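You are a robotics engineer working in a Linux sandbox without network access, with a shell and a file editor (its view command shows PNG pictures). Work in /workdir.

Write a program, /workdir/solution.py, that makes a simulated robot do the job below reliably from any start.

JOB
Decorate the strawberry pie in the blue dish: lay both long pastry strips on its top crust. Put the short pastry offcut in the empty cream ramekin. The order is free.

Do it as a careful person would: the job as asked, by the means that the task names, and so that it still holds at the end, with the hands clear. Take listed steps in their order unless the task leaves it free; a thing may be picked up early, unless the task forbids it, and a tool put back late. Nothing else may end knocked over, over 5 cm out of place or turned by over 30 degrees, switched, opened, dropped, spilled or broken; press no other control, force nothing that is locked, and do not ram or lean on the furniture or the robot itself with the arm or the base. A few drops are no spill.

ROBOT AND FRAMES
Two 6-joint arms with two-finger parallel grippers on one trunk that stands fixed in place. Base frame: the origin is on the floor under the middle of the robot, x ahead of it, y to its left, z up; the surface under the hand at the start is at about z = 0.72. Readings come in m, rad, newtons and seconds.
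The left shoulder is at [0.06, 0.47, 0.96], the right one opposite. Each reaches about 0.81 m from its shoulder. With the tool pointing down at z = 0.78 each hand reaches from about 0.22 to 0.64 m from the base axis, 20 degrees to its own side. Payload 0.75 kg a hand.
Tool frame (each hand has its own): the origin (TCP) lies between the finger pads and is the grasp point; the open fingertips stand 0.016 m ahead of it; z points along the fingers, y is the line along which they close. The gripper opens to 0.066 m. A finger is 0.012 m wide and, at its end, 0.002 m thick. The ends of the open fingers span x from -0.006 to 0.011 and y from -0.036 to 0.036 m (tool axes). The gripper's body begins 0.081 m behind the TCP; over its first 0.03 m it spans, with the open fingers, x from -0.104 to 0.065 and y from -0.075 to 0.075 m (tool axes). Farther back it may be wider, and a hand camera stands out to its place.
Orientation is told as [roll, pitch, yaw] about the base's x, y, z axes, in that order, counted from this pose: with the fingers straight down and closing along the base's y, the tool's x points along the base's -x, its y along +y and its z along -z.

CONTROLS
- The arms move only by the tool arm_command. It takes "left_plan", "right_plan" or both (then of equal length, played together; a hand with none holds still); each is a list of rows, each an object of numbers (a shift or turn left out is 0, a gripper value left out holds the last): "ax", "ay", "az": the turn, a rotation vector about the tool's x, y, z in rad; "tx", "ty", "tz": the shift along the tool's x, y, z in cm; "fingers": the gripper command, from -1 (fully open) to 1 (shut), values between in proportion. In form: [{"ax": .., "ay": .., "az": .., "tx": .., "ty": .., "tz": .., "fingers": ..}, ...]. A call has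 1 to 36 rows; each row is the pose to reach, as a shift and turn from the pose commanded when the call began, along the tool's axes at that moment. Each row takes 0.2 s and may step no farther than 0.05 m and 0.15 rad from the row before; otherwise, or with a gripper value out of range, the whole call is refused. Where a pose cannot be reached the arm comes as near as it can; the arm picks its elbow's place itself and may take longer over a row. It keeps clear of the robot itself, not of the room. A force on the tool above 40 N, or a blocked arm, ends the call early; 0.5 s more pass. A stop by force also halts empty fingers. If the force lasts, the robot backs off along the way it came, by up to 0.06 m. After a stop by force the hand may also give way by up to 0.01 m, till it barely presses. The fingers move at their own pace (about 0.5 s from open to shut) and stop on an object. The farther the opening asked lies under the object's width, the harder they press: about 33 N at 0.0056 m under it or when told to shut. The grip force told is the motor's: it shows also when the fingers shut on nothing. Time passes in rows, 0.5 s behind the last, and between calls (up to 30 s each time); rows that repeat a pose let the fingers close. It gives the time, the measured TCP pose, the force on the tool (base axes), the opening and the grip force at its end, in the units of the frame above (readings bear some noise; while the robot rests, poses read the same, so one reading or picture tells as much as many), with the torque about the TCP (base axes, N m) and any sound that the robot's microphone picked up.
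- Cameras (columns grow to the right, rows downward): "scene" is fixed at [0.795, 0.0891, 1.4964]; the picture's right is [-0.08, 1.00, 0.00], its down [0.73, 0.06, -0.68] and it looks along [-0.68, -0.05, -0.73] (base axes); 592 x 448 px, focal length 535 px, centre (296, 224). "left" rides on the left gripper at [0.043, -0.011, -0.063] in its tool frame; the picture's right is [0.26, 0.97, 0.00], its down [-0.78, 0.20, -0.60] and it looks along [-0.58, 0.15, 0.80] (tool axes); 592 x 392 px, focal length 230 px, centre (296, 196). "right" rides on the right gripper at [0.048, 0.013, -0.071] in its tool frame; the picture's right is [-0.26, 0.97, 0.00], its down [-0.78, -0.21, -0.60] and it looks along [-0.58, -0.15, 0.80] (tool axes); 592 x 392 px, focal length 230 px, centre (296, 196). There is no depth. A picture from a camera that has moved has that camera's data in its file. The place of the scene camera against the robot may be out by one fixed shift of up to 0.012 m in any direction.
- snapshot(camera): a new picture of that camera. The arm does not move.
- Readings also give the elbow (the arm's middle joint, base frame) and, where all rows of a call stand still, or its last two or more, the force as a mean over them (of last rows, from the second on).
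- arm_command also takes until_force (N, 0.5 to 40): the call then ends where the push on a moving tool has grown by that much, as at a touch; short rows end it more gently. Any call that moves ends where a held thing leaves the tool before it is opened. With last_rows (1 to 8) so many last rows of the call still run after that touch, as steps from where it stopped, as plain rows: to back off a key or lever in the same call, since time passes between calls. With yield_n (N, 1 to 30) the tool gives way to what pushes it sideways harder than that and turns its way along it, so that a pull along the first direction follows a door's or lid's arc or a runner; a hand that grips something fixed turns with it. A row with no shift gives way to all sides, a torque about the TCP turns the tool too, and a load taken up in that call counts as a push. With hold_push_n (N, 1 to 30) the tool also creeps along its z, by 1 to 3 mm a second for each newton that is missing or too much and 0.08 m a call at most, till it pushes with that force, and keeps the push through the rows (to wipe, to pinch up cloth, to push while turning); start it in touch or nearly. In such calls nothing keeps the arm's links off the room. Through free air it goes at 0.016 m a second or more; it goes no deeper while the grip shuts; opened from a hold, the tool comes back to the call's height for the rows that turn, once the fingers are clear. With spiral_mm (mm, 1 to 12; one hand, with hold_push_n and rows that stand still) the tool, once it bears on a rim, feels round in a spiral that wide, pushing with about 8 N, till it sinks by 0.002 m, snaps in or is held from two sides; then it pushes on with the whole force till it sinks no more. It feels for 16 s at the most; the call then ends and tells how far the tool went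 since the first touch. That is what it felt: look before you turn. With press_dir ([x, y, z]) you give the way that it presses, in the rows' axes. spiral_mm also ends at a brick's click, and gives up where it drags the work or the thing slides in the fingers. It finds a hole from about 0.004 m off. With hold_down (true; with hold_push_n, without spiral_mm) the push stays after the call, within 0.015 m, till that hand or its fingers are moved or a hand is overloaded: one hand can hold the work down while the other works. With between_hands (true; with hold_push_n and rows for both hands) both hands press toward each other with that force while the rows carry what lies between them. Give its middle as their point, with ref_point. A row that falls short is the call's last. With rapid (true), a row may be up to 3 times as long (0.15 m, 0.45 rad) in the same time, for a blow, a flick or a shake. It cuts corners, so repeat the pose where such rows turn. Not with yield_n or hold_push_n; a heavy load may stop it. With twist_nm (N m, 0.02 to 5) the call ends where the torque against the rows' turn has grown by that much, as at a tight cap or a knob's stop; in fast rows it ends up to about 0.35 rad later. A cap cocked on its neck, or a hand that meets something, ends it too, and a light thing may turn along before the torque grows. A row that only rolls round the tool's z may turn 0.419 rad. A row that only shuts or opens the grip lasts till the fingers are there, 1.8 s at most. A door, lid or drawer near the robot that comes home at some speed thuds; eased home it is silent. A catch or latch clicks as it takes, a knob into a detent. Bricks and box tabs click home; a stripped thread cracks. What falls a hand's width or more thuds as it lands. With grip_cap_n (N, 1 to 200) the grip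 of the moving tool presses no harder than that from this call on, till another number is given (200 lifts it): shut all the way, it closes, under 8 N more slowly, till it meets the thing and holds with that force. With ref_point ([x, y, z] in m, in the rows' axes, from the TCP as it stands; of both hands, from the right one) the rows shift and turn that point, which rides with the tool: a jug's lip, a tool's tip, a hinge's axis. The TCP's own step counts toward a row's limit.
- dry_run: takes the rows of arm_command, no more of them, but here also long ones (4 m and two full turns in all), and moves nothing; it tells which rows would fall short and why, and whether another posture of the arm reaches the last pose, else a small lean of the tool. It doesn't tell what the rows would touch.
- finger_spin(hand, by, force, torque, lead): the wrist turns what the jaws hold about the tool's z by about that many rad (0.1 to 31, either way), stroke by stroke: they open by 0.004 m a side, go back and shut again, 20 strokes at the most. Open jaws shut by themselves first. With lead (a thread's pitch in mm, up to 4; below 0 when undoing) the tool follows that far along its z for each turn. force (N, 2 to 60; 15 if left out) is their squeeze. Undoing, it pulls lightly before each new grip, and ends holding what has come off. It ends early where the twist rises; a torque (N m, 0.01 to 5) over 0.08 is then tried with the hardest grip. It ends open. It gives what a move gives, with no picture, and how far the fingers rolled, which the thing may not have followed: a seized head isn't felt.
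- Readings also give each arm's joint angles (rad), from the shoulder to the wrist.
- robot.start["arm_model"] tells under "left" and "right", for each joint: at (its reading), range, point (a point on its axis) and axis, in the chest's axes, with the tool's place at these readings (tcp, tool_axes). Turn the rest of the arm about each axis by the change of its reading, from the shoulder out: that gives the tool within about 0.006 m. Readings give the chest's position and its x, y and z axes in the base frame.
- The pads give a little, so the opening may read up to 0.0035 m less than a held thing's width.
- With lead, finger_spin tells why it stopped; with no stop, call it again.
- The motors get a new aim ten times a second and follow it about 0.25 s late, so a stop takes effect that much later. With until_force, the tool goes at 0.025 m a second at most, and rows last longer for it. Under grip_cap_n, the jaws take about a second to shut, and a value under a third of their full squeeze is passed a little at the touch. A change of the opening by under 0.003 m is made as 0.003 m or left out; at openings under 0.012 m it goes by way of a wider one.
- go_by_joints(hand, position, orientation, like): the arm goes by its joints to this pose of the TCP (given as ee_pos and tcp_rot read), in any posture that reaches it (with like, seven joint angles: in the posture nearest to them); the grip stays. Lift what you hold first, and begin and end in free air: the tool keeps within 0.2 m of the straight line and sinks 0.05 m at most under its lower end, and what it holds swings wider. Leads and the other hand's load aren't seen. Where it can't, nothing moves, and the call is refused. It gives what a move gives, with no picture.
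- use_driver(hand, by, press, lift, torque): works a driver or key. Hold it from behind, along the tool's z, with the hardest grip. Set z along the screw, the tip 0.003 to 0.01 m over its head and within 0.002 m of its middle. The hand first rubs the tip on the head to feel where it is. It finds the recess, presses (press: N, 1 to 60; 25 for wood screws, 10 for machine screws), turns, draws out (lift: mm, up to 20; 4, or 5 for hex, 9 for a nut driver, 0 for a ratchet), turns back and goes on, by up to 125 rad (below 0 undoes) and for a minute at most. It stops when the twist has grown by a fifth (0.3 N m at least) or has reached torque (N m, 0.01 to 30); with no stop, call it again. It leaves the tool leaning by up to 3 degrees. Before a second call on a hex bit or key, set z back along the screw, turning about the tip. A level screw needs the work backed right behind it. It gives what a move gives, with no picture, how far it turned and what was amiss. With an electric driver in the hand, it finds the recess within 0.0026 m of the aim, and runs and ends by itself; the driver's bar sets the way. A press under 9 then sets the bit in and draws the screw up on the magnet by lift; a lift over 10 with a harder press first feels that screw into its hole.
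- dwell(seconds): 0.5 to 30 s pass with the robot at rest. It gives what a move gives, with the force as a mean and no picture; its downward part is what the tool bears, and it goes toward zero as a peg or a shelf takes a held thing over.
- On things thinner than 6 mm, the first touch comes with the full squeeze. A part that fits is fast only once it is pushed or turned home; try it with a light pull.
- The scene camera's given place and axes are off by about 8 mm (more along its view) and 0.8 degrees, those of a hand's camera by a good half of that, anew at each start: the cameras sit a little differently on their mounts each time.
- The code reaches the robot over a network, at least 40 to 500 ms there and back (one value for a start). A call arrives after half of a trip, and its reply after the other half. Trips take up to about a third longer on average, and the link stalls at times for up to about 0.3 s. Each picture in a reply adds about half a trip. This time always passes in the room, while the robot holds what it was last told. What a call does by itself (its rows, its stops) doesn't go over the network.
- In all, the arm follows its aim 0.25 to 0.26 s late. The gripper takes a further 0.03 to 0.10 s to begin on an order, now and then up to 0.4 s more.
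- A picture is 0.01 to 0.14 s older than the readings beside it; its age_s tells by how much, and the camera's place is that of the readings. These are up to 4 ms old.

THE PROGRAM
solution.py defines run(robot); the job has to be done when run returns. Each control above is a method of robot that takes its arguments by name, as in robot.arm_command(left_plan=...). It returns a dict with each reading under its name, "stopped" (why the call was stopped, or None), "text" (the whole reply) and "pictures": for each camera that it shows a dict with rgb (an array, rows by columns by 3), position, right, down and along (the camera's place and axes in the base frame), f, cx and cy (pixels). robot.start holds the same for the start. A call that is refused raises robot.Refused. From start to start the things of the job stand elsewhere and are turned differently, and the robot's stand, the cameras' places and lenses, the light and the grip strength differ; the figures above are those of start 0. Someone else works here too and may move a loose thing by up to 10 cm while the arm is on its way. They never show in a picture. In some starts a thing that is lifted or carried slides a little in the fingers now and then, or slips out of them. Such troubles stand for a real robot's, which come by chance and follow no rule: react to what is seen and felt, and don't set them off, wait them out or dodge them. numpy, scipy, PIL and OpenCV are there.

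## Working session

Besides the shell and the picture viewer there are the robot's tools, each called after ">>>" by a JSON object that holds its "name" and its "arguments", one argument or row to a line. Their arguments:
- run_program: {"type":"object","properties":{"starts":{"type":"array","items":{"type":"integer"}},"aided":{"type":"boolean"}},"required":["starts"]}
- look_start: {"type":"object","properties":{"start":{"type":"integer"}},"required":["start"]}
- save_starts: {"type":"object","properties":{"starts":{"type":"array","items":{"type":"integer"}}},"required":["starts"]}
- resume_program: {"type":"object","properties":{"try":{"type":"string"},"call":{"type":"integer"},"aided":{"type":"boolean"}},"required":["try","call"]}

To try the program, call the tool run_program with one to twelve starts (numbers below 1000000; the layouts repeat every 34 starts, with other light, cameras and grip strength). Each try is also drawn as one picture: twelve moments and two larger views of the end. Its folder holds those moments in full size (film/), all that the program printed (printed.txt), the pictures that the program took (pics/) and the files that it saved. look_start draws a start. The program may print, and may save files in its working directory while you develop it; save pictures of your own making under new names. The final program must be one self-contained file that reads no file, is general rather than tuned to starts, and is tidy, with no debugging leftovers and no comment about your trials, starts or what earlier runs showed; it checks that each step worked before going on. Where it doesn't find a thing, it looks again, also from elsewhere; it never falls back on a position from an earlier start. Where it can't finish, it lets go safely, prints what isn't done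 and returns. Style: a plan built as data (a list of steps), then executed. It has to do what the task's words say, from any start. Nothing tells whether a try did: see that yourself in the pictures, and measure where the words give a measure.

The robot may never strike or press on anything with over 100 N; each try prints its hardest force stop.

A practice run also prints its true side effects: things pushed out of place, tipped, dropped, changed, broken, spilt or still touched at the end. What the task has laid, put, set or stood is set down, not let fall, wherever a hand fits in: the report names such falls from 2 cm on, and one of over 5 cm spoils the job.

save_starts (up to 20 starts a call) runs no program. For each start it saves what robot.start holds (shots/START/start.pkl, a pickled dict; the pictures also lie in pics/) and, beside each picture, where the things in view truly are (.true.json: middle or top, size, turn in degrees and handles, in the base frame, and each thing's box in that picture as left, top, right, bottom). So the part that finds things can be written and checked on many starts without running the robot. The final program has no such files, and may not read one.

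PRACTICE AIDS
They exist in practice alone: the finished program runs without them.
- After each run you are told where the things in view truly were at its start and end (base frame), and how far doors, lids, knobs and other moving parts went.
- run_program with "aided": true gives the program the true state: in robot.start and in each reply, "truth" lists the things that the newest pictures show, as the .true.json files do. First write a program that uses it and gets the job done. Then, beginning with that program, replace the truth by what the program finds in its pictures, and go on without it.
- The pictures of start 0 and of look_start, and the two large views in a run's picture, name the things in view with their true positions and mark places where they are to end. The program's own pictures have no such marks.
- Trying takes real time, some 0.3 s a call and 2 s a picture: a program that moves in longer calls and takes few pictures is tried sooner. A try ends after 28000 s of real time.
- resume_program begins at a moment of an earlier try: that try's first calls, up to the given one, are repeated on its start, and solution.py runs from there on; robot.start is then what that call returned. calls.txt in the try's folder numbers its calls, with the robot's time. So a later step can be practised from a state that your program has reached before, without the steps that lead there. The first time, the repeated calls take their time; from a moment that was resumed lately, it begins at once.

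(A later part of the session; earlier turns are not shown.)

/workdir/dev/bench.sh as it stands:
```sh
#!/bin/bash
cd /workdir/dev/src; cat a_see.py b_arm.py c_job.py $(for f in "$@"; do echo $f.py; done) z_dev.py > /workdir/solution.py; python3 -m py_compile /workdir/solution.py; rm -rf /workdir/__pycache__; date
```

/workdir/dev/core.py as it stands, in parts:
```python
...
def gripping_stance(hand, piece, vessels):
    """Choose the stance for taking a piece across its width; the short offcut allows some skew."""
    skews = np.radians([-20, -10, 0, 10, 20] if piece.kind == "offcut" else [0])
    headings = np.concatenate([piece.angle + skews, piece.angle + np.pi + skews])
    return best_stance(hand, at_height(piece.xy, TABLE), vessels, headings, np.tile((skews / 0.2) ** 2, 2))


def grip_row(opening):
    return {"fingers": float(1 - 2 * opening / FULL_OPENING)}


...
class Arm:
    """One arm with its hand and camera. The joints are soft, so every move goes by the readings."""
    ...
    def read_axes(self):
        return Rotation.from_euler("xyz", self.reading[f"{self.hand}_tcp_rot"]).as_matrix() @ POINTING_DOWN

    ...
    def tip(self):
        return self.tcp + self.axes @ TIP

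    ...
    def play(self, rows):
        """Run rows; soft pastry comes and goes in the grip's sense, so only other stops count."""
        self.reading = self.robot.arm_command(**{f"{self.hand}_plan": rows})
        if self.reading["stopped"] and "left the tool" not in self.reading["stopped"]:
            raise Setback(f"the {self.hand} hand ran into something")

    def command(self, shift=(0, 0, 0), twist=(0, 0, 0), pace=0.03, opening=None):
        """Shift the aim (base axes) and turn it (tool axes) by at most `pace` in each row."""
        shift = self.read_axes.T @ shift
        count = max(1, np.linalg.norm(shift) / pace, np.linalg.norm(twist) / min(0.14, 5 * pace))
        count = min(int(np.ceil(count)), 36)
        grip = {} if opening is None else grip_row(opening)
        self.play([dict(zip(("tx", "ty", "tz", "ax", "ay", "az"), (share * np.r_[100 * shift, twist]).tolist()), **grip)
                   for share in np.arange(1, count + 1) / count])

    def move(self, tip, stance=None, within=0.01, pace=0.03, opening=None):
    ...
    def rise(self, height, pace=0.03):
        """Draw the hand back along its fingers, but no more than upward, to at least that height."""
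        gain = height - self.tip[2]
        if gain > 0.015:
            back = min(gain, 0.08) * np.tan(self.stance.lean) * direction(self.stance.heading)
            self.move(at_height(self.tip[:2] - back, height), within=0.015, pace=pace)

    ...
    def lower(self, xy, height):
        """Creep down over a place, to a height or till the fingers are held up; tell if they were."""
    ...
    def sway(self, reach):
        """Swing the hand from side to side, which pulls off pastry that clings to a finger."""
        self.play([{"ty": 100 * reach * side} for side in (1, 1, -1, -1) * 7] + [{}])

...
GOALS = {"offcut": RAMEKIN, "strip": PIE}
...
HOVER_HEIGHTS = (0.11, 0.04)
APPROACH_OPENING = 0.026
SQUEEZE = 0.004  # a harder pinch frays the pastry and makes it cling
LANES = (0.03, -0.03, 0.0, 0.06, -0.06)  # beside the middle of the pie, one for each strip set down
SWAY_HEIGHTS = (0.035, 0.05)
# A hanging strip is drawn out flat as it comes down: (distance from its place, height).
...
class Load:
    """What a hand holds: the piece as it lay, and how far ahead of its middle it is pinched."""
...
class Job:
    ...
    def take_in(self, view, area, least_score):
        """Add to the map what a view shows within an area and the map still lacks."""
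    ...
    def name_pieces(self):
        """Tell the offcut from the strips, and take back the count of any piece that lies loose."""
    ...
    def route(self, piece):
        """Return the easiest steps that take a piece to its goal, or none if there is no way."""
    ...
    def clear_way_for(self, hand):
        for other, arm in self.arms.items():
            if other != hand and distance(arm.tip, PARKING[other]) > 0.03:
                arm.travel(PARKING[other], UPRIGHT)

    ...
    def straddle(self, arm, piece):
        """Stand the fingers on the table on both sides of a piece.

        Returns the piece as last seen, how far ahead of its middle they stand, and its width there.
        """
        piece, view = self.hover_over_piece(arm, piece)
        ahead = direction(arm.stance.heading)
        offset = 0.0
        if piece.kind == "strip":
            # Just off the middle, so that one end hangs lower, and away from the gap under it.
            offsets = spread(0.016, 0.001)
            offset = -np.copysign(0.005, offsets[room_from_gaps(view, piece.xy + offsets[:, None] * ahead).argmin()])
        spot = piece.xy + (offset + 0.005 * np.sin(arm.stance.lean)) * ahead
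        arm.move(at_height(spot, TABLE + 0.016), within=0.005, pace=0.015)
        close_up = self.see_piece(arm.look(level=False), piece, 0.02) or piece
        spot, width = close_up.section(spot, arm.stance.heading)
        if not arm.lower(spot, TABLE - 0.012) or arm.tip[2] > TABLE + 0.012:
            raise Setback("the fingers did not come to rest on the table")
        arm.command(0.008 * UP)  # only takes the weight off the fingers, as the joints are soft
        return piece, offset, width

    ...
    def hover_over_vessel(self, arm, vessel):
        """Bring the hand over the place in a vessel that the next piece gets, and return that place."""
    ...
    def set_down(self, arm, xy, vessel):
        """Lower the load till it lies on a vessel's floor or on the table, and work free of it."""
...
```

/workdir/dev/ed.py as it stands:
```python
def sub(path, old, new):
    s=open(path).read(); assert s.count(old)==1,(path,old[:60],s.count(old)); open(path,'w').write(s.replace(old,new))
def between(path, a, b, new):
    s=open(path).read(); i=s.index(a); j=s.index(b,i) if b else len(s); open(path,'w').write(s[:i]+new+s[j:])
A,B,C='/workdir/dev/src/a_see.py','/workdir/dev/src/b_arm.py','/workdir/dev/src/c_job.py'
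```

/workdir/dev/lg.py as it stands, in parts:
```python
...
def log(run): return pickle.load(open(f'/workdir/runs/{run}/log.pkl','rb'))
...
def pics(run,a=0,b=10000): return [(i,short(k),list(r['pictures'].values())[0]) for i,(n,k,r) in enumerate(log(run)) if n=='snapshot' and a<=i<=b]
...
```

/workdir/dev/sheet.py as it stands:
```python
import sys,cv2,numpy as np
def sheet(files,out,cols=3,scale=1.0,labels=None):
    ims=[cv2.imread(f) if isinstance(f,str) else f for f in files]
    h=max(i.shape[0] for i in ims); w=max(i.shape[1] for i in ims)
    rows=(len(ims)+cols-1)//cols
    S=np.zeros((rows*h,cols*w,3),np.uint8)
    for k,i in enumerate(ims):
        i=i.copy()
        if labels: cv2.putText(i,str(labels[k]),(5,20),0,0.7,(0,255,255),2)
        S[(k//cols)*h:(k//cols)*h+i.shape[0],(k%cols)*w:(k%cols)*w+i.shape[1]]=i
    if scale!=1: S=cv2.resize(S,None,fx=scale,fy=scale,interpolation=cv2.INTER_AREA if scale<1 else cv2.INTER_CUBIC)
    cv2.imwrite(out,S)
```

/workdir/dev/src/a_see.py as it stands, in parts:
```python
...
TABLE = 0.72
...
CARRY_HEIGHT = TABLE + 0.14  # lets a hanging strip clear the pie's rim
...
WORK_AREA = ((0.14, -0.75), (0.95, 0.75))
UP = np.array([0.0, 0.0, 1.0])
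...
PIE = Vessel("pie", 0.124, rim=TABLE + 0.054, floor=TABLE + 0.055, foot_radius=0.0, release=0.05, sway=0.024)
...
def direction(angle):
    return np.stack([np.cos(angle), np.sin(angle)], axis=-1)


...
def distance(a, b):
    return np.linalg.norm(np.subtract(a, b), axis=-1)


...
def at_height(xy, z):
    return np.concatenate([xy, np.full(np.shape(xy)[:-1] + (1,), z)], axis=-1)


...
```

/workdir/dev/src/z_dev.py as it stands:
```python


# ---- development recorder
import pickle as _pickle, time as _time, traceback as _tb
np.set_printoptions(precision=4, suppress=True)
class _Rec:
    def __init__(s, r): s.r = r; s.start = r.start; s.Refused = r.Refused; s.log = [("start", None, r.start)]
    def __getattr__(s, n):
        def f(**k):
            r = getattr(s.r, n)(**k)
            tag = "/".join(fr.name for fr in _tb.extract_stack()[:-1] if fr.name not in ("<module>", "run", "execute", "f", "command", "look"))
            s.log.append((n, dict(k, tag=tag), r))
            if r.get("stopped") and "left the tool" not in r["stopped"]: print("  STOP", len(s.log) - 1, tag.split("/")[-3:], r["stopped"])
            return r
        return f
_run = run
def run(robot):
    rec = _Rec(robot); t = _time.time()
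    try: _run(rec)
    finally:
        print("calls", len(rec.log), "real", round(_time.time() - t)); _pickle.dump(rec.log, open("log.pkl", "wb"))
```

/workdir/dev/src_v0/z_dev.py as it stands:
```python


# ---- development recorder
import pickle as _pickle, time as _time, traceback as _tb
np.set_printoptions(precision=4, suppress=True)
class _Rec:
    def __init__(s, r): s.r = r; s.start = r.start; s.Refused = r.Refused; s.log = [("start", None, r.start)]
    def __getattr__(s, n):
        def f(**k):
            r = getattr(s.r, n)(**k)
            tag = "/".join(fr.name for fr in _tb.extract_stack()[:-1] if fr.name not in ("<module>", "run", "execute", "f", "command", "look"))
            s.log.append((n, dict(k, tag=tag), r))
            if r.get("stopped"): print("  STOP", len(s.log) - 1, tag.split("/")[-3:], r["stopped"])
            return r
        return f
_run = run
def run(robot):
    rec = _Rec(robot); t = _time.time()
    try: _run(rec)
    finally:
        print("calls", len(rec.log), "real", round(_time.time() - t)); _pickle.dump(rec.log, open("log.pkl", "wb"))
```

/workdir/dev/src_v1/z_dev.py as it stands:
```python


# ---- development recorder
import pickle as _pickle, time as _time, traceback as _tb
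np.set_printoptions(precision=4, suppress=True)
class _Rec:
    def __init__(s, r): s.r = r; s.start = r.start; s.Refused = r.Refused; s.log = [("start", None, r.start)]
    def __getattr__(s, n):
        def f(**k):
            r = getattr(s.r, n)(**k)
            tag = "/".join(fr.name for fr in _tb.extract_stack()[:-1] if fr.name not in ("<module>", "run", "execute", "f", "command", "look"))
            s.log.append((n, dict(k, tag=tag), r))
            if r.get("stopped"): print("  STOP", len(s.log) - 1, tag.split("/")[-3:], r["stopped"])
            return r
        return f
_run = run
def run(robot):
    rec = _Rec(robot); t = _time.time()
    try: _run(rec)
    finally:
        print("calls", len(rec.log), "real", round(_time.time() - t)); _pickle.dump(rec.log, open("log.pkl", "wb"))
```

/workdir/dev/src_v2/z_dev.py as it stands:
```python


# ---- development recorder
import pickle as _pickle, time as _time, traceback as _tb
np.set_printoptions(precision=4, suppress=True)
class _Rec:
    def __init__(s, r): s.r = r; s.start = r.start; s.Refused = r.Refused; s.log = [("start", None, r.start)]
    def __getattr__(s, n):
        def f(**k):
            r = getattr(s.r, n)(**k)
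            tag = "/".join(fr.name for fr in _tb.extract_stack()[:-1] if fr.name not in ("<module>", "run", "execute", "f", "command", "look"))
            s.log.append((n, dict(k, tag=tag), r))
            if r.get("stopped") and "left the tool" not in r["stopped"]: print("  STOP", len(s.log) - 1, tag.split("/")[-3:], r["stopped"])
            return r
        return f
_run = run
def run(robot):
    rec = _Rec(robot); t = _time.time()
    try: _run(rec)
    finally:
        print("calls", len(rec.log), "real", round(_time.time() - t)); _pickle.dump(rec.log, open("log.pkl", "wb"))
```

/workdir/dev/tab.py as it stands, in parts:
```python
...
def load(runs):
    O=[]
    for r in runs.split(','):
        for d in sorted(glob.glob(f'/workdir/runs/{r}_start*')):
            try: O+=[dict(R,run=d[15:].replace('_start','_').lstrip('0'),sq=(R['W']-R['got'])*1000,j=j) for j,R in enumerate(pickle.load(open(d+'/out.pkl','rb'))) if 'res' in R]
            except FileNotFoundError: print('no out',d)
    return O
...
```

View /workdir/dev/view/a.png

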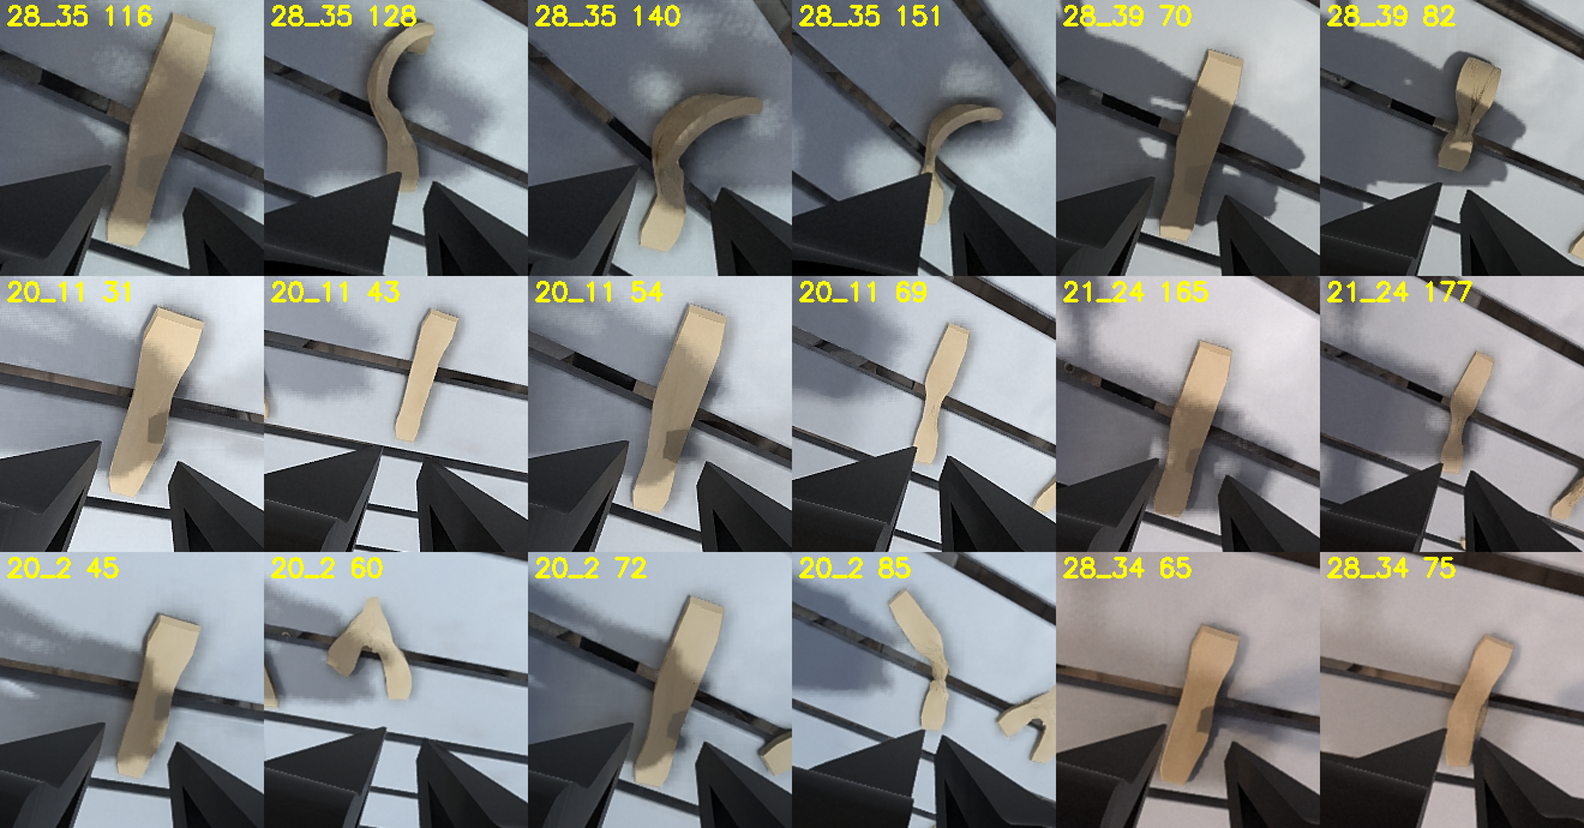

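```bash
cd /workdir; python3 - <<'E'
import sys; sys.path.insert(0,'dev')
from ed import *
sub(B,'''    def command(self, shift=(0, 0, 0), twist=(0, 0, 0), pace=0.03, opening=None):
        """Shift the aim (base axes) and turn it (tool axes) by at most `pace` in each row."""
        shift = self.read_axes.T @ shift
        count = max(1, np.linalg.norm(shift) / pace, np.linalg.norm(twist) / min(0.14, 5 * pace))
        count = min(int(np.ceil(count)), 36)
        grip = {} if opening is None else grip_row(opening)
        self.play([dict(zip(("tx", "ty", "tz", "ax", "ay", "az"), (share * np.r_[100 * shift, twist]).tolist()), **grip)
                   for share in np.arange(1, count + 1) / count])
''','''    def row(self, shift, twist=(0, 0, 0), opening=None):
        """Write a shift (base axes) and a turn (tool axes) of the aim as a row."""
        values = np.r_[100 * self.read_axes.T @ shift, twist].tolist()
        return dict(zip(("tx", "ty", "tz", "ax", "ay", "az"), values), **({} if opening is None else grip_row(opening)))

    def command(self, shift, twist=np.zeros(3), pace=0.03, opening=None):
        """Shift and turn the aim by at most `pace` in each row."""
        count = max(1, np.linalg.norm(shift) / pace, np.linalg.norm(twist) / min(0.14, 5 * pace))
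        count = min(int(np.ceil(count)), 36)
        self.play([self.row(share * shift, share * twist, opening) for share in np.arange(1, count + 1) / count])
''')
sub(C,'offset = -np.copysign(0.005, offsets','offset = -np.copysign(PINCH_OFFSET, offsets')
sub(C,'arm.command(0.008 * UP)  # only','arm.command(UNLOAD * UP)  # only')
sub(C,'APPROACH_OPENING = 0.026\n','APPROACH_OPENING = 0.026\nPINCH_OFFSET = 0.005\nUNLOAD = 0.005\n')
E
cat > dev/src/x1.py <<'E'


# ---- factorial bench on the real job
ALL_LEANS = LEANS
def _st(arm, kind):
    T = [t for t in arm.robot.snapshot(camera=arm.hand)["truth"] if t["name"] == "pastry " + kind]
    if not T: return dict(held=False, L=0, top=0, c=np.zeros(3))
    t = min(T, key=lambda t: distance(t["centre"], arm.tip)); c = np.array(t["corners"])
    return dict(held=bool(t["top_z"] > arm.tip[2] - 0.012 and distance(t["centre"], arm.tip) < 0.15), L=distance(c[:, None], c).max() * 1000, top=t["top_z"], c=np.array(t["centre"]))
def along(points, pace):
    P = np.vstack([np.zeros(3), points]); s = np.r_[0, np.cumsum(distance(P[1:], P[:-1]))]
    return np.stack([np.interp(np.linspace(0, s[-1], int(np.ceil(s[-1] / pace)) + 1)[1:], s, c) for c in P.T], axis=1)
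def trial(job, arm, piece, R):
    global LEANS, PINCH_OFFSET, UNLOAD, LAYING_PATH
    LEANS = np.radians([R["lean"]]) if R.get("lean") else ALL_LEANS
    if not np.isfinite(gripping_stance(arm.hand, piece, job.vessels).strain): LEANS = ALL_LEANS
    PINCH_OFFSET, UNLOAD, LAYING_PATH = R["off"] / 1000, R["un"] / 1000, R["path"]
    piece, offset, width = job.straddle(arm, piece); LEANS = ALL_LEANS
    R.update(W=width * 1000, lean=round(np.degrees(arm.stance.lean)), res="miss")
    first, second = R["sq"]; w = width - first / 1000
    arm.play([grip_row(w)] * 2); R["w1"] = arm.opening * 1000
    back = -np.sign(offset) * direction(arm.stance.heading)
    P = along([at_height(b * back, h) for b, h in R["peel"]], R["pace"] / 1000)
    arm.play([arm.row(p, opening=w - second / 1000 if second and p[2] > R.get("h2", 0.028) else None) for p in P])
    R["w2"] = arm.opening * 1000; R["s1"] = s = _st(arm, piece.kind)
    if not s["held"]: return
    R["res"] = "slip"; arm.load = Load(piece, offset); arm.play([{}] * 15)
    vessel = GOALS[piece.kind]; xy = job.hover_over_vessel(arm, vessel)
    R["s2"] = s = _st(arm, piece.kind)
    if not s["held"]: return
    R["hook"] = []; sway = Arm.sway
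    def probe(a, reach):
        if not R["hook"]: R["hook"].append(_st(a, piece.kind))
        if R["hook"][-1]["held"]: sway(a, reach); R["hook"].append(_st(a, piece.kind))
    Arm.sway = probe
    try: job.set_down(arm, xy, vessel)
    finally: Arm.sway = sway
    R["res"] = "stuck" if R["hook"][-1]["held"] else "ok"; R["up"] = (R["hook"][-1]["top"] - vessel.floor) * 1000
    if vessel is PIE: job.lanes.pop(0)
def run(robot):
    job = Job(robot); job.take_in(job.scene, WORK_AREA, 0.45); job.name_pieces(); out = []
    rng = np.random.default_rng(int(abs(robot.start["left_ee_pos"][0]) * 1e4 + abs(robot.start["left_wrist_force"][0]) * 1e5) + SEED)
    far = max(job.loose, key=lambda p: p.xy[0] * (p.kind == "strip"))
    for piece in job.loose:
        name = "o" if piece.kind == "offcut" else "B" if piece is far else "A"
        if name not in NAMES: continue
        hand = job.route(piece)[0].hand; arm = job.arms[hand]
        R = dict(draw(lambda *a: a[rng.integers(len(a))], name), name=name); out.append(R)
        try:
            job.clear_way_for(hand); trial(job, arm, piece, R)
            arm.rise(CARRY_HEIGHT)
        except Setback as e: print("##", name, "SETBACK", e); R["res"] = "setback"
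        if R["res"] == "stuck" and name != "o": break
    _pickle.dump(out, open("out.pkl", "wb"))
E
cat > dev/src/x1a.py <<'E'
SEED = 1; NAMES = "oAB"
def draw(c, name):
    R = dict(off=c(5, 16), un=c(0, 5), sq=c((4.5, 0), (3, 3.3), (6.5, 0)), pace=c(10, 20))
    R["peel"] = [(0, .032), (.01, .047), (.022, .06), (.027, .075), (.027, .092)] if R["off"] == 5 else [(0, .032), (.015, .052), (.035, .07), (.045, .087), (.045, .105)]
    R["path"] = ((0.02, 0.048), (0.004, 0.028), (0.0, 0.016)) if R["off"] == 5 else ((0.042, 0.064), (0.016, 0.034), (0.0, 0.014))
    if name == "o": R["lean"] = c(2, 22, 38)
    return R
E
cat > dev/xt.py <<'E'
import sys,glob,pickle,numpy as np
O=[]
for r in sys.argv[1].split(','):
    for d in sorted(glob.glob(f'/workdir/runs/{r}_start*')):
        try: O+=[dict(R,run=d[15:].replace('_start','_').lstrip('0')) for R in pickle.load(open(d+'/out.pkl','rb')) if 'W' in R]
        except FileNotFoundError: print('no out',d)
keep=eval('lambda R:'+sys.argv[2]); O=[R for R in O if keep(R)]
for keys in sys.argv[3:]:
    full=keys.startswith('+'); keys=keys.lstrip('+').split(',')
    key=lambda R:tuple(R.get(k) for k in keys)
    for k in sorted({key(R) for R in O}):
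        G=[R for R in O if key(R)==k]; n=lambda x:sum(R['res']==x for R in G); ok=[R for R in G if R['res']=='ok']
        hk=sum(len(R.get('hook',[]))>1 for R in G)
        txt=f"{','.join(keys)}={k} n{len(G)} miss{n('miss')} slip{n('slip')} hook{hk} stuck{n('stuck')} sb{n('setback')} L:"+' '.join('%.0f'%R['hook'][-1]['L']+('/%.0f'%R['up'] if full else '') for R in sorted(ok,key=lambda R:R['hook'][-1]['L']))
        if full: txt+=' | '+' '.join(f"{R['res']}({R['run']} W{R['W']:.1f}>{R['w1']:.1f}>{R['w2']:.1f} L{R['s1']['L']:.0f})" for R in G if R['res']!='ok' and 's1' in R)
        print(txt.replace(', ',' '))
E
dev/bench.sh x1 x1a
```

```text
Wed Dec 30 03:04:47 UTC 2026
```

>>> {"name": "run_program", "arguments": {
  "starts": [41,43,45,46,48,49,50,53,54,55,56,57],
  "aided": true
}}

```text
start 41: the program ran to its end; ended at 120 s after 113 calls; force stops 0; side effects: none; picture: runs/033_start41/film.png
truly, at the start (base frame, m): pastry offcut middle [0.379, -0.07, 0.722]; ramekin middle [0.258, -0.24, 0.743], turned 50.0 degrees; pastry strip middle [0.349, 0.028, 0.722]; strawberry pie middle [0.372, 0.337, 0.753]; pastry strip middle [0.449, 0.035, 0.722]; pie dish middle [0.372, 0.334, 0.751], turned 0.0 degrees; baking sheet middle [0.39, 0.33, 0.729], turned 0.0 degrees
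truly, at the end (base frame, m): pastry offcut middle [0.257, -0.24, 0.73]; ramekin middle [0.258, -0.24, 0.743], turned 50.0 degrees; pastry strip middle [0.346, 0.312, 0.782]; strawberry pie middle [0.372, 0.337, 0.753]; pastry strip middle [0.41, 0.339, 0.778]; pie dish middle [0.372, 0.334, 0.751], turned 0.0 degrees; baking sheet middle [0.39, 0.33, 0.729], turned 0.0 degrees
calls 114 real 286

start 43: the program ran to its end; ended at 105 s after 84 calls; force stops 0; side effects: strip is still touched; picture: runs/033_start43/film.png
truly, at the start (base frame, m): pastry offcut middle [0.379, -0.07, 0.722]; ramekin middle [0.275, -0.206, 0.743], turned -97.0 degrees; pastry strip middle [0.349, 0.028, 0.722]; strawberry pie middle [0.372, 0.337, 0.753]; pastry strip middle [0.449, 0.035, 0.722]; pie dish middle [0.372, 0.334, 0.751], turned 0.0 degrees; baking sheet middle [0.39, 0.33, 0.729], turned 0.0 degrees
truly, at the end (base frame, m): pastry offcut middle [0.276, -0.207, 0.73]; ramekin middle [0.275, -0.206, 0.743], turned -97.0 degrees; pastry strip middle [0.348, 0.029, 0.722]; strawberry pie middle [0.372, 0.337, 0.753]; pastry strip middle [0.433, 0.126, 0.754]; pie dish middle [0.372, 0.334, 0.751], turned 0.0 degrees; baking sheet middle [0.39, 0.33, 0.729], turned 0.0 degrees
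calls 85 real 157

start 45: the program ran to its end; ended at 135 s after 118 calls; force stops 0; side effects: none; picture: runs/033_start45/film.png
truly, at the start (base frame, m): pastry offcut middle [0.379, -0.07, 0.722]; ramekin middle [0.256, -0.147, 0.743], turned -174.0 degrees; pastry strip middle [0.349, 0.028, 0.722]; strawberry pie middle [0.372, 0.337, 0.753]; pastry strip middle [0.449, 0.035, 0.722]; pie dish middle [0.372, 0.334, 0.751], turned 0.0 degrees; baking sheet middle [0.39, 0.33, 0.729], turned 0.0 degrees
truly, at the end (base frame, m): pastry offcut middle [0.378, -0.094, 0.723]; ramekin middle [0.244, -0.067, 0.743], turned -173.0 degrees; pastry strip middle [0.342, 0.321, 0.781]; strawberry pie middle [0.372, 0.337, 0.753]; pastry strip middle [0.38, 0.33, 0.778]; pie dish middle [0.372, 0.334, 0.751], turned 0.0 degrees; baking sheet middle [0.39, 0.33, 0.729], turned 0.0 degrees
calls 119 real 323

start 46: the program crashed; ended at 0 s after 0 calls; force stops 0; side effects: none; picture: runs/033_start46/film.png
truly, at the start (base frame, m): pastry offcut middle [0.379, -0.07, 0.722]; ramekin middle [0.381, -0.213, 0.743], turned 15.0 degrees; pastry strip middle [0.349, 0.028, 0.722]; strawberry pie middle [0.372, 0.337, 0.753]; pastry strip middle [0.449, 0.035, 0.722]; pie dish middle [0.372, 0.334, 0.751], turned 0.0 degrees; baking sheet middle [0.39, 0.33, 0.729], turned 0.0 degrees
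truly, at the end (base frame, m): pastry offcut middle [0.379, -0.07, 0.722]; ramekin middle [0.381, -0.213, 0.743], turned 15.0 degrees; pastry strip middle [0.349, 0.028, 0.722]; strawberry pie middle [0.372, 0.337, 0.753]; pastry strip middle [0.449, 0.035, 0.722]; pie dish middle [0.372, 0.334, 0.751], turned 0.0 degrees; baking sheet middle [0.39, 0.33, 0.729], turned 0.0 degrees
calls 1 real 2
Traceback (most recent call last):
  File "solution.py", line 989, in run
    try: _run(rec)
         ~~~~^^^^^
  File "solution.py", line 952, in run
    far = max(job.loose, key=lambda p: p.xy[0] * (p.kind == "strip"))
ValueError: max() iterable argument is empty

start 48: the program ran to its end; ended at 53 s after 51 calls; force stops 0; side effects: none; picture: runs/033_start48/film.png
truly, at the start (base frame, m): pastry offcut middle [0.379, -0.07, 0.722]; ramekin middle [0.341, -0.19, 0.743], turned 71.0 degrees; pastry strip middle [0.349, 0.028, 0.722]; strawberry pie middle [0.372, 0.337, 0.753]; pastry strip middle [0.449, 0.035, 0.722]; pie dish middle [0.372, 0.334, 0.751], turned 0.0 degrees; baking sheet middle [0.39, 0.33, 0.729], turned 0.0 degrees
truly, at the end (base frame, m): pastry offcut middle [0.379, -0.07, 0.722]; ramekin middle [0.341, -0.19, 0.743], turned 71.0 degrees; pastry strip middle [0.348, 0.029, 0.722]; strawberry pie middle [0.372, 0.337, 0.753]; pastry strip middle [0.447, 0.038, 0.722]; pie dish middle [0.372, 0.334, 0.751], turned 0.0 degrees; baking sheet middle [0.39, 0.33, 0.729], turned 0.0 degrees
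## o SETBACK the right hand did not get to [0.32 0.02 0.83]
calls 52 real 72

start 49: the program ran to its end; ended at 108 s after 93 calls; force stops 0; side effects: none; picture: runs/033_start49/film.png
truly, at the start (base frame, m): pastry offcut middle [0.379, -0.07, 0.722]; ramekin middle [0.351, -0.195, 0.743], turned 145.0 degrees; pastry strip middle [0.349, 0.028, 0.722]; strawberry pie middle [0.372, 0.337, 0.753]; pastry strip middle [0.449, 0.035, 0.722]; pie dish middle [0.372, 0.334, 0.751], turned 0.0 degrees; baking sheet middle [0.39, 0.33, 0.729], turned 0.0 degrees
truly, at the end (base frame, m): pastry offcut middle [0.376, -0.078, 0.722]; ramekin middle [0.351, -0.195, 0.743], turned 145.0 degrees; pastry strip middle [0.351, 0.307, 0.78]; strawberry pie middle [0.372, 0.337, 0.753]; pastry strip middle [0.403, 0.343, 0.778]; pie dish middle [0.372, 0.334, 0.751], turned 0.0 degrees; baking sheet middle [0.39, 0.33, 0.729], turned 0.0 degrees
calls 94 real 247

start 50: the program ran to its end; ended at 91 s after 74 calls; force stops 0; side effects: none; picture: runs/033_start50/film.png
truly, at the start (base frame, m): pastry offcut middle [0.379, -0.02, 0.722]; ramekin middle [0.237, -0.075, 0.743], turned 63.0 degrees; pastry strip middle [0.349, 0.078, 0.722]; strawberry pie middle [0.372, 0.387, 0.753]; pastry strip middle [0.449, 0.085, 0.722]; pie dish middle [0.372, 0.384, 0.751], turned 0.0 degrees; baking sheet middle [0.39, 0.38, 0.729], turned 0.0 degrees
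truly, at the end (base frame, m): pastry offcut middle [0.38, -0.02, 0.722]; ramekin middle [0.237, -0.075, 0.743], turned 63.0 degrees; pastry strip middle [0.34, 0.187, 0.724]; strawberry pie middle [0.372, 0.387, 0.753]; pastry strip middle [0.401, 0.098, 0.722]; pie dish middle [0.372, 0.384, 0.751], turned 0.0 degrees; baking sheet middle [0.39, 0.38, 0.729], turned 0.0 degrees; dough ball middle [0.555, -0.618, 0.753]; pastry board middle [0.55, -0.62, 0.728], turned -88.0 degrees
calls 75 real 255

start 53: the program ran to its end; ended at 74 s after 67 calls; force stops 1, the hardest at 40 N; side effects: none; picture: runs/033_start53/film.png
truly, at the start (base frame, m): pastry offcut middle [0.379, -0.07, 0.722]; ramekin middle [0.268, -0.244, 0.743], turned 15.0 degrees; pastry strip middle [0.349, 0.028, 0.722]; strawberry pie middle [0.372, 0.337, 0.753]; pastry strip middle [0.449, 0.035, 0.722]; pie dish middle [0.372, 0.334, 0.751], turned 0.0 degrees; baking sheet middle [0.39, 0.33, 0.729], turned 0.0 degrees
truly, at the end (base frame, m): pastry offcut middle [0.379, -0.07, 0.722]; ramekin middle [0.268, -0.244, 0.743], turned 15.0 degrees; strawberry pie middle [0.372, 0.337, 0.753]; pastry strip middle [0.386, 0.042, 0.724]; pie dish middle [0.372, 0.334, 0.751], turned 0.0 degrees; baking sheet middle [0.39, 0.33, 0.729], turned 0.0 degrees
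  STOP 15 ['straddle', 'lower', 'play'] stopped in row 1 (right hand): the force on the tool passed its limit at 40 N (the readings are from after the stop); the commanded pose is now the measured one
## o SETBACK the right hand ran into something
calls 68 real 199

start 54: the program ran to its end; ended at 104 s after 106 calls; force stops 0; side effects: none; picture: runs/033_start54/film.png
truly, at the start (base frame, m): pastry offcut middle [0.379, -0.07, 0.722]; ramekin middle [0.286, -0.161, 0.743], turned -35.0 degrees; pastry strip middle [0.349, 0.028, 0.722]; strawberry pie middle [0.372, 0.337, 0.753]; pastry strip middle [0.449, 0.035, 0.722]; pie dish middle [0.372, 0.334, 0.751], turned 0.0 degrees; baking sheet middle [0.39, 0.33, 0.729], turned 0.0 degrees
truly, at the end (base frame, m): pastry offcut middle [0.287, -0.166, 0.732]; ramekin middle [0.286, -0.161, 0.743], turned -35.0 degrees; pastry strip middle [0.345, 0.032, 0.722]; strawberry pie middle [0.372, 0.337, 0.753]; pastry strip middle [0.404, 0.342, 0.779]; pie dish middle [0.372, 0.334, 0.751], turned 0.0 degrees; baking sheet middle [0.39, 0.33, 0.729], turned 0.0 degrees
calls 107 real 203

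start 55: the program ran to its end; ended at 78 s after 65 calls; force stops 0; side effects: strip is still touched; picture: runs/033_start55/film.png
truly, at the start (base frame, m): pastry offcut middle [0.379, -0.07, 0.722]; ramekin middle [0.352, -0.236, 0.743], turned -68.0 degrees; pastry strip middle [0.349, 0.028, 0.722]; strawberry pie middle [0.372, 0.337, 0.753]; pastry strip middle [0.449, 0.035, 0.722]; pie dish middle [0.372, 0.334, 0.751], turned 0.0 degrees; baking sheet middle [0.39, 0.33, 0.729], turned 0.0 degrees
truly, at the end (base frame, m): pastry offcut middle [0.332, -0.239, 0.732]; ramekin middle [0.352, -0.236, 0.743], turned -68.0 degrees; pastry strip middle [0.349, 0.028, 0.722]; strawberry pie middle [0.372, 0.337, 0.753]; pastry strip middle [0.409, 0.066, 0.751]; pie dish middle [0.372, 0.334, 0.751], turned 0.0 degrees; baking sheet middle [0.39, 0.33, 0.729], turned 0.0 degrees
## A SETBACK the strip is not where it was
calls 66 real 152

start 56: the program ran to its end; ended at 85 s after 69 calls; force stops 0; side effects: strip is still touched; picture: runs/033_start56/film.png
truly, at the start (base frame, m): pastry offcut middle [0.379, 0.03, 0.722]; ramekin middle [0.345, -0.177, 0.743], turned 41.0 degrees; pastry strip middle [0.349, 0.128, 0.722]; strawberry pie middle [0.372, 0.437, 0.753]; pastry strip middle [0.449, 0.135, 0.722]; pie dish middle [0.372, 0.434, 0.751], turned 0.0 degrees; baking sheet middle [0.39, 0.43, 0.729], turned 0.0 degrees
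truly, at the end (base frame, m): pastry offcut middle [0.343, -0.18, 0.73]; ramekin middle [0.345, -0.177, 0.743], turned 41.0 degrees; pastry strip middle [0.349, 0.128, 0.722]; strawberry pie middle [0.372, 0.437, 0.753]; pastry strip middle [0.395, 0.159, 0.768]; pie dish middle [0.372, 0.434, 0.751], turned 0.0 degrees; baking sheet middle [0.39, 0.43, 0.729], turned 0.0 degrees; dough ball middle [0.555, -0.568, 0.753]; pastry board middle [0.55, -0.57, 0.728], turned -88.0 degrees
## A SETBACK the strip is not where it was
calls 70 real 138

start 57: the program ran to its end; ended at 92 s after 86 calls; force stops 0; side effects: none; picture: runs/033_start57/film.png
truly, at the start (base frame, m): pastry offcut middle [0.379, -0.07, 0.722]; ramekin middle [0.325, -0.147, 0.743], turned 121.0 degrees; pastry strip middle [0.349, 0.028, 0.722]; strawberry pie middle [0.372, 0.337, 0.753]; pastry strip middle [0.449, 0.035, 0.722]; pie dish middle [0.372, 0.334, 0.751], turned 0.0 degrees; baking sheet middle [0.39, 0.33, 0.729], turned 0.0 degrees
truly, at the end (base frame, m): pastry offcut middle [0.319, -0.155, 0.73]; ramekin middle [0.324, -0.149, 0.743], turned 119.0 degrees; pastry strip middle [0.346, 0.05, 0.726]; strawberry pie middle [0.372, 0.337, 0.753]; pastry strip middle [0.456, 0.048, 0.722]; pie dish middle [0.372, 0.334, 0.751], turned 0.0 degrees; baking sheet middle [0.39, 0.33, 0.729], turned 0.0 degrees
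calls 87 real 141
```

```bash
cd /workdir; python3 dev/xt.py 033 "R['name']!='o'" +name,off sq un pace;  python3 dev/xt.py 033 "R['name']=='o'" +lean sq un
```

```text
no out /workdir/runs/033_start46
name,off=('A' 5) n5 miss1 slip2 hook0 stuck0 sb0 L:53/17 58/16 | slip(33_50 W13.6>7.9>7.4 L35) slip(33_53 W14.0>10.7>7.0 L36) miss(33_57 W13.1>6.2>6.7 L62)
name,off=('A' 16) n4 miss3 slip0 hook0 stuck0 sb0 L:62/14 | miss(33_43 W13.2>6.9>6.9 L77) miss(33_48 W13.2>6.9>6.9 L78) miss(33_54 W13.4>10.3>7.4 L77)
name,off=('B' 5) n6 miss1 slip1 hook1 stuck0 sb0 L:62/6 67/7 68/6 70/7 | slip(33_56 W16.9>12.9>10.9 L72) miss(33_57 W16.8>13.8>10.8 L69)
name,off=('B' 16) n5 miss1 slip4 hook0 stuck0 sb0 L: | slip(33_43 W16.6>10.1>10.1 L49) miss(33_48 W16.4>12.9>12.9 L65) slip(33_50 W16.9>14.0>10.3 L31) slip(33_53 W17.2>15.5>10.7 L79) slip(33_55 W17.1>13.0>13.0 L53)
sq=((3 3.3),) n6 miss2 slip3 hook0 stuck0 sb0 L:62
sq=((4.5 0),) n5 miss1 slip2 hook1 stuck0 sb0 L:62 68
sq=((6.5 0),) n9 miss3 slip2 hook0 stuck0 sb0 L:53 58 67 70
un=(0,) n12 miss3 slip5 hook1 stuck0 sb0 L:58 62 68 70
un=(5,) n8 miss3 slip2 hook0 stuck0 sb0 L:53 62 67
pace=(10,) n7 miss2 slip4 hook0 stuck0 sb0 L:68
pace=(20,) n13 miss4 slip3 hook1 stuck0 sb0 L:53 58 62 62 67 70
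no out /workdir/runs/033_start46
lean=(2,) n1 miss0 slip1 hook0 stuck0 sb0 L: | slip(33_45 W11.5>8.4>4.3 L42)
lean=(22,) n4 miss1 slip0 hook0 stuck0 sb0 L:34/7 37/7 40/7 | miss(33_49 W17.3>14.7>11.4 L28)
lean=(38,) n4 miss1 slip0 hook0 stuck0 sb0 L:21/15 30/11 30/8 | miss(33_50 W14.0>14.0>6.8 L36)
sq=((3 3.3),) n6 miss2 slip1 hook0 stuck0 sb0 L:21 37 40
sq=((4.5 0),) n1 miss0 slip0 hook0 stuck0 sb0 L:34
sq=((6.5 0),) n2 miss0 slip0 hook0 stuck0 sb0 L:30 30
un=(0,) n3 miss1 slip0 hook0 stuck0 sb0 L:30 37
un=(5,) n6 miss1 slip1 hook0 stuck0 sb0 L:21 30 34 40
```

```bash
cd /workdir; python3 - <<'E'
import sys,glob,os; sys.path.insert(0,'/workdir/dev')
from lg import *
ims=[];lab=[]
for run in ['033_start56','033_start43','033_start55','033_start53','033_start50','033_start41','033_start49']:
    P=[(i,t,p) for i,t,p in pics(run) if 'left' in log(run)[i][2]['pictures'] and t.endswith('trial/_st')]
    for i,t,p in P[:4 if run[-2:] in('50','53','41','49') else 2]: ims.append(p['rgb'][20:250,186:406,::-1]); lab.append(f'{run[9:]} {i}')
ims.append(cv2.resize(cv2.imread('runs/033_start46/film/'+sorted(os.listdir('runs/033_start46/film'))[0]),(220,170))); lab.append('')
sheet(ims,'dev/view/a.png',7,1.05,lab)
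E
```

```text
(no output)
```

View /workdir/dev/view/a.png

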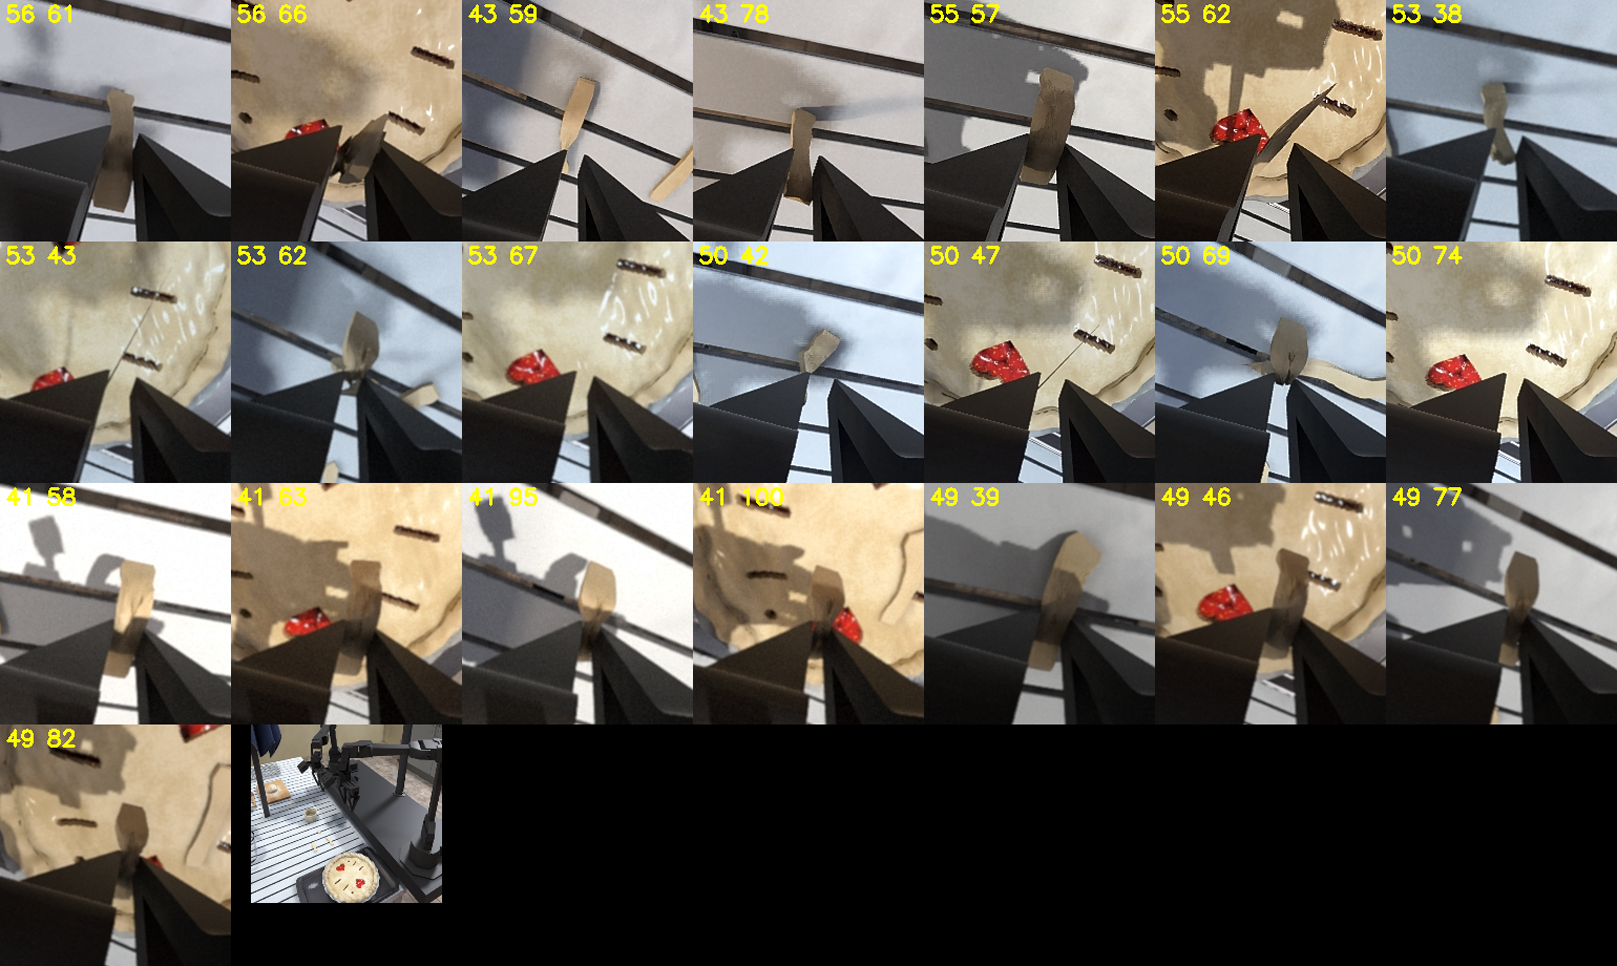

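```bash
cd /workdir; python3 - <<'E'
import sys,glob,pickle; sys.path.insert(0,'dev')
from collections import defaultdict
D=defaultdict(list)
for r in ('018','019','020','021'):
    for d in glob.glob(f'runs/{r}_start*/out.pkl'):
        for R in pickle.load(open(d,'rb')):
            if R.get('round',0)==0 and 'res' in R and 'W' in R:
                res={'ok':'.','miss':'M','slip':'S'}.get(R['res'],'h')
                L=f"{R['s1']['L']*1000:.0f}"+(f">{R['s2']['L']*1000:.0f}" if R.get('s2') else '') if R.get('s1') and res!='M' and R['name']!='o' else ''
                D[int(d.split('start')[1].split('/')[0])].append(f"{r[1:]}{R['name']}{R['lean']:.0f}/{(R['W']-R['got'])*1000:.0f}{res}{L}")
for s in sorted(D): print(s,' '.join(sorted(D[s])))
E
```

```text
0 20A3/3.40>39 20B9/11.52>50 20o3/10h 21B2/6h54>56 21o35/1M
1 20A3/3.39>37 20B9/3M 20o3/3. 21A9/3M 21B9/6.50>64 21o2/4.
2 20A3/7M 20B9/2M 20o3/3. 21B2/4M 21o2/3h
3 20A3/8.42>39 20B9/11S46>45 20o0/9M 21A20/4.30>25 21B9/3h46>41 21o2/4.
5 20A3/3.42>38 20B3/11.56>59 20o0/8h
7 20A3/3.41>39 20B9/3M 20o3/11h 21B2/6.53>57 21o35/3.
9 20A3/7M 20B9/5M 20o3/3h 21A9/4.44>43 21B2/4.51>52 21o2/3h
11 20A3/3M 20B9/2M 20o3/9M 21A20/5M 21B9/3S51>54 21o20/2M
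20 20A3/8.43>40 20B9/3.52>51 20o0/3. 21A9/4M 21B9/3h45>41 21o35/3M
21 20A3/3.44>40 20B9/13.61>59 20o0/9S
23 20A3/8M 20B9/12M 20o0/3. 21A2/3.45>36 21B9/6S52>45 21o20/5.
24 20B9/13h53>44 20o3/9h 21A2/3M 21B2/5.52>52 21o20/5h
```

```bash
cd /workdir; python3 - <<'E'
s=open('dev/src/x1.py').read()
i=s.index('def trial'); j=s.index('def run')
new='''def trial(job, arm, piece, R):
    global PINCH_OFFSET, UNLOAD, LAYING_PATH
    PINCH_OFFSET, UNLOAD, LAYING_PATH = R["off"] / 1000, 0.005, R["path"]
    piece, offset, width = job.straddle(arm, piece); spot, z = arm.tip[:2], arm.tip[2]
    R.update(W=width * 1000, lean=round(np.degrees(arm.stance.lean)), res="miss")
    log = []
    def note(tag):
        s = _st(arm, piece.kind); log.append(f"{tag}[h{(arm.tip[2]-z)*1000:.0f} w{arm.opening*1000:.0f} L{s['L']:.0f} t{(s['top']-TABLE)*1000:.0f}]"); return s
    try:
        arm.play([grip_row(width - R["sq"][0] / 1000)] * 2); R["w1"] = arm.opening * 1000
        arm.command((R["h"] / 1000 + 0.013) * UP, pace=0.01); note("up")
        arm.play([grip_row(width + 0.008)] * 2); note("open")
        arm.lower(spot, z + 0.002); note("down")
        arm.play([grip_row(width - R["sq"][1] / 1000)] * 2); R["w2"] = arm.opening * 1000
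        arm.command(0.085 * UP, pace=0.015); R["s1"] = s = note("lift")
        if not s["held"]: return
        R["res"] = "slip"; arm.load = Load(piece, offset); arm.play([{}] * 15)
        vessel = GOALS[piece.kind]; xy = job.hover_over_vessel(arm, vessel)
        R["s2"] = s = _st(arm, piece.kind)
        if not s["held"]: return
        R["hook"] = []; sway = Arm.sway
        def probe(a, reach):
            if not R["hook"]: R["hook"].append(_st(a, piece.kind))
            if R["hook"][-1]["held"]: sway(a, reach); R["hook"].append(_st(a, piece.kind))
        Arm.sway = probe
        try: job.set_down(arm, xy, vessel)
        finally: Arm.sway = sway
        R["res"] = "stuck" if R["hook"][-1]["held"] else "ok"; R["up"] = (R["hook"][-1]["top"] - vessel.floor) * 1000
        log.append(f"L{R['hook'][-1]['L']:.0f}/{R['up']:.0f}")
        if vessel is PIE: job.lanes.pop(0)
    finally: print(R["name"], *log, R["res"])
'''
open('dev/src/x2.py','w').write(s[:i]+new+s[j:])
E
cat > dev/src/x2a.py <<'E'
SEED = 1; NAMES = "AB"
def draw(c, name):
    return dict(off=1, sq=(3 if name == "A" else 4, 4), h=c(16, 24), path=((0.008, 0.036), (0.002, 0.022), (0.0, 0.014)))
E
dev/bench.sh x2 x2a
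```

```text
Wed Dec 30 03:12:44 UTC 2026
```

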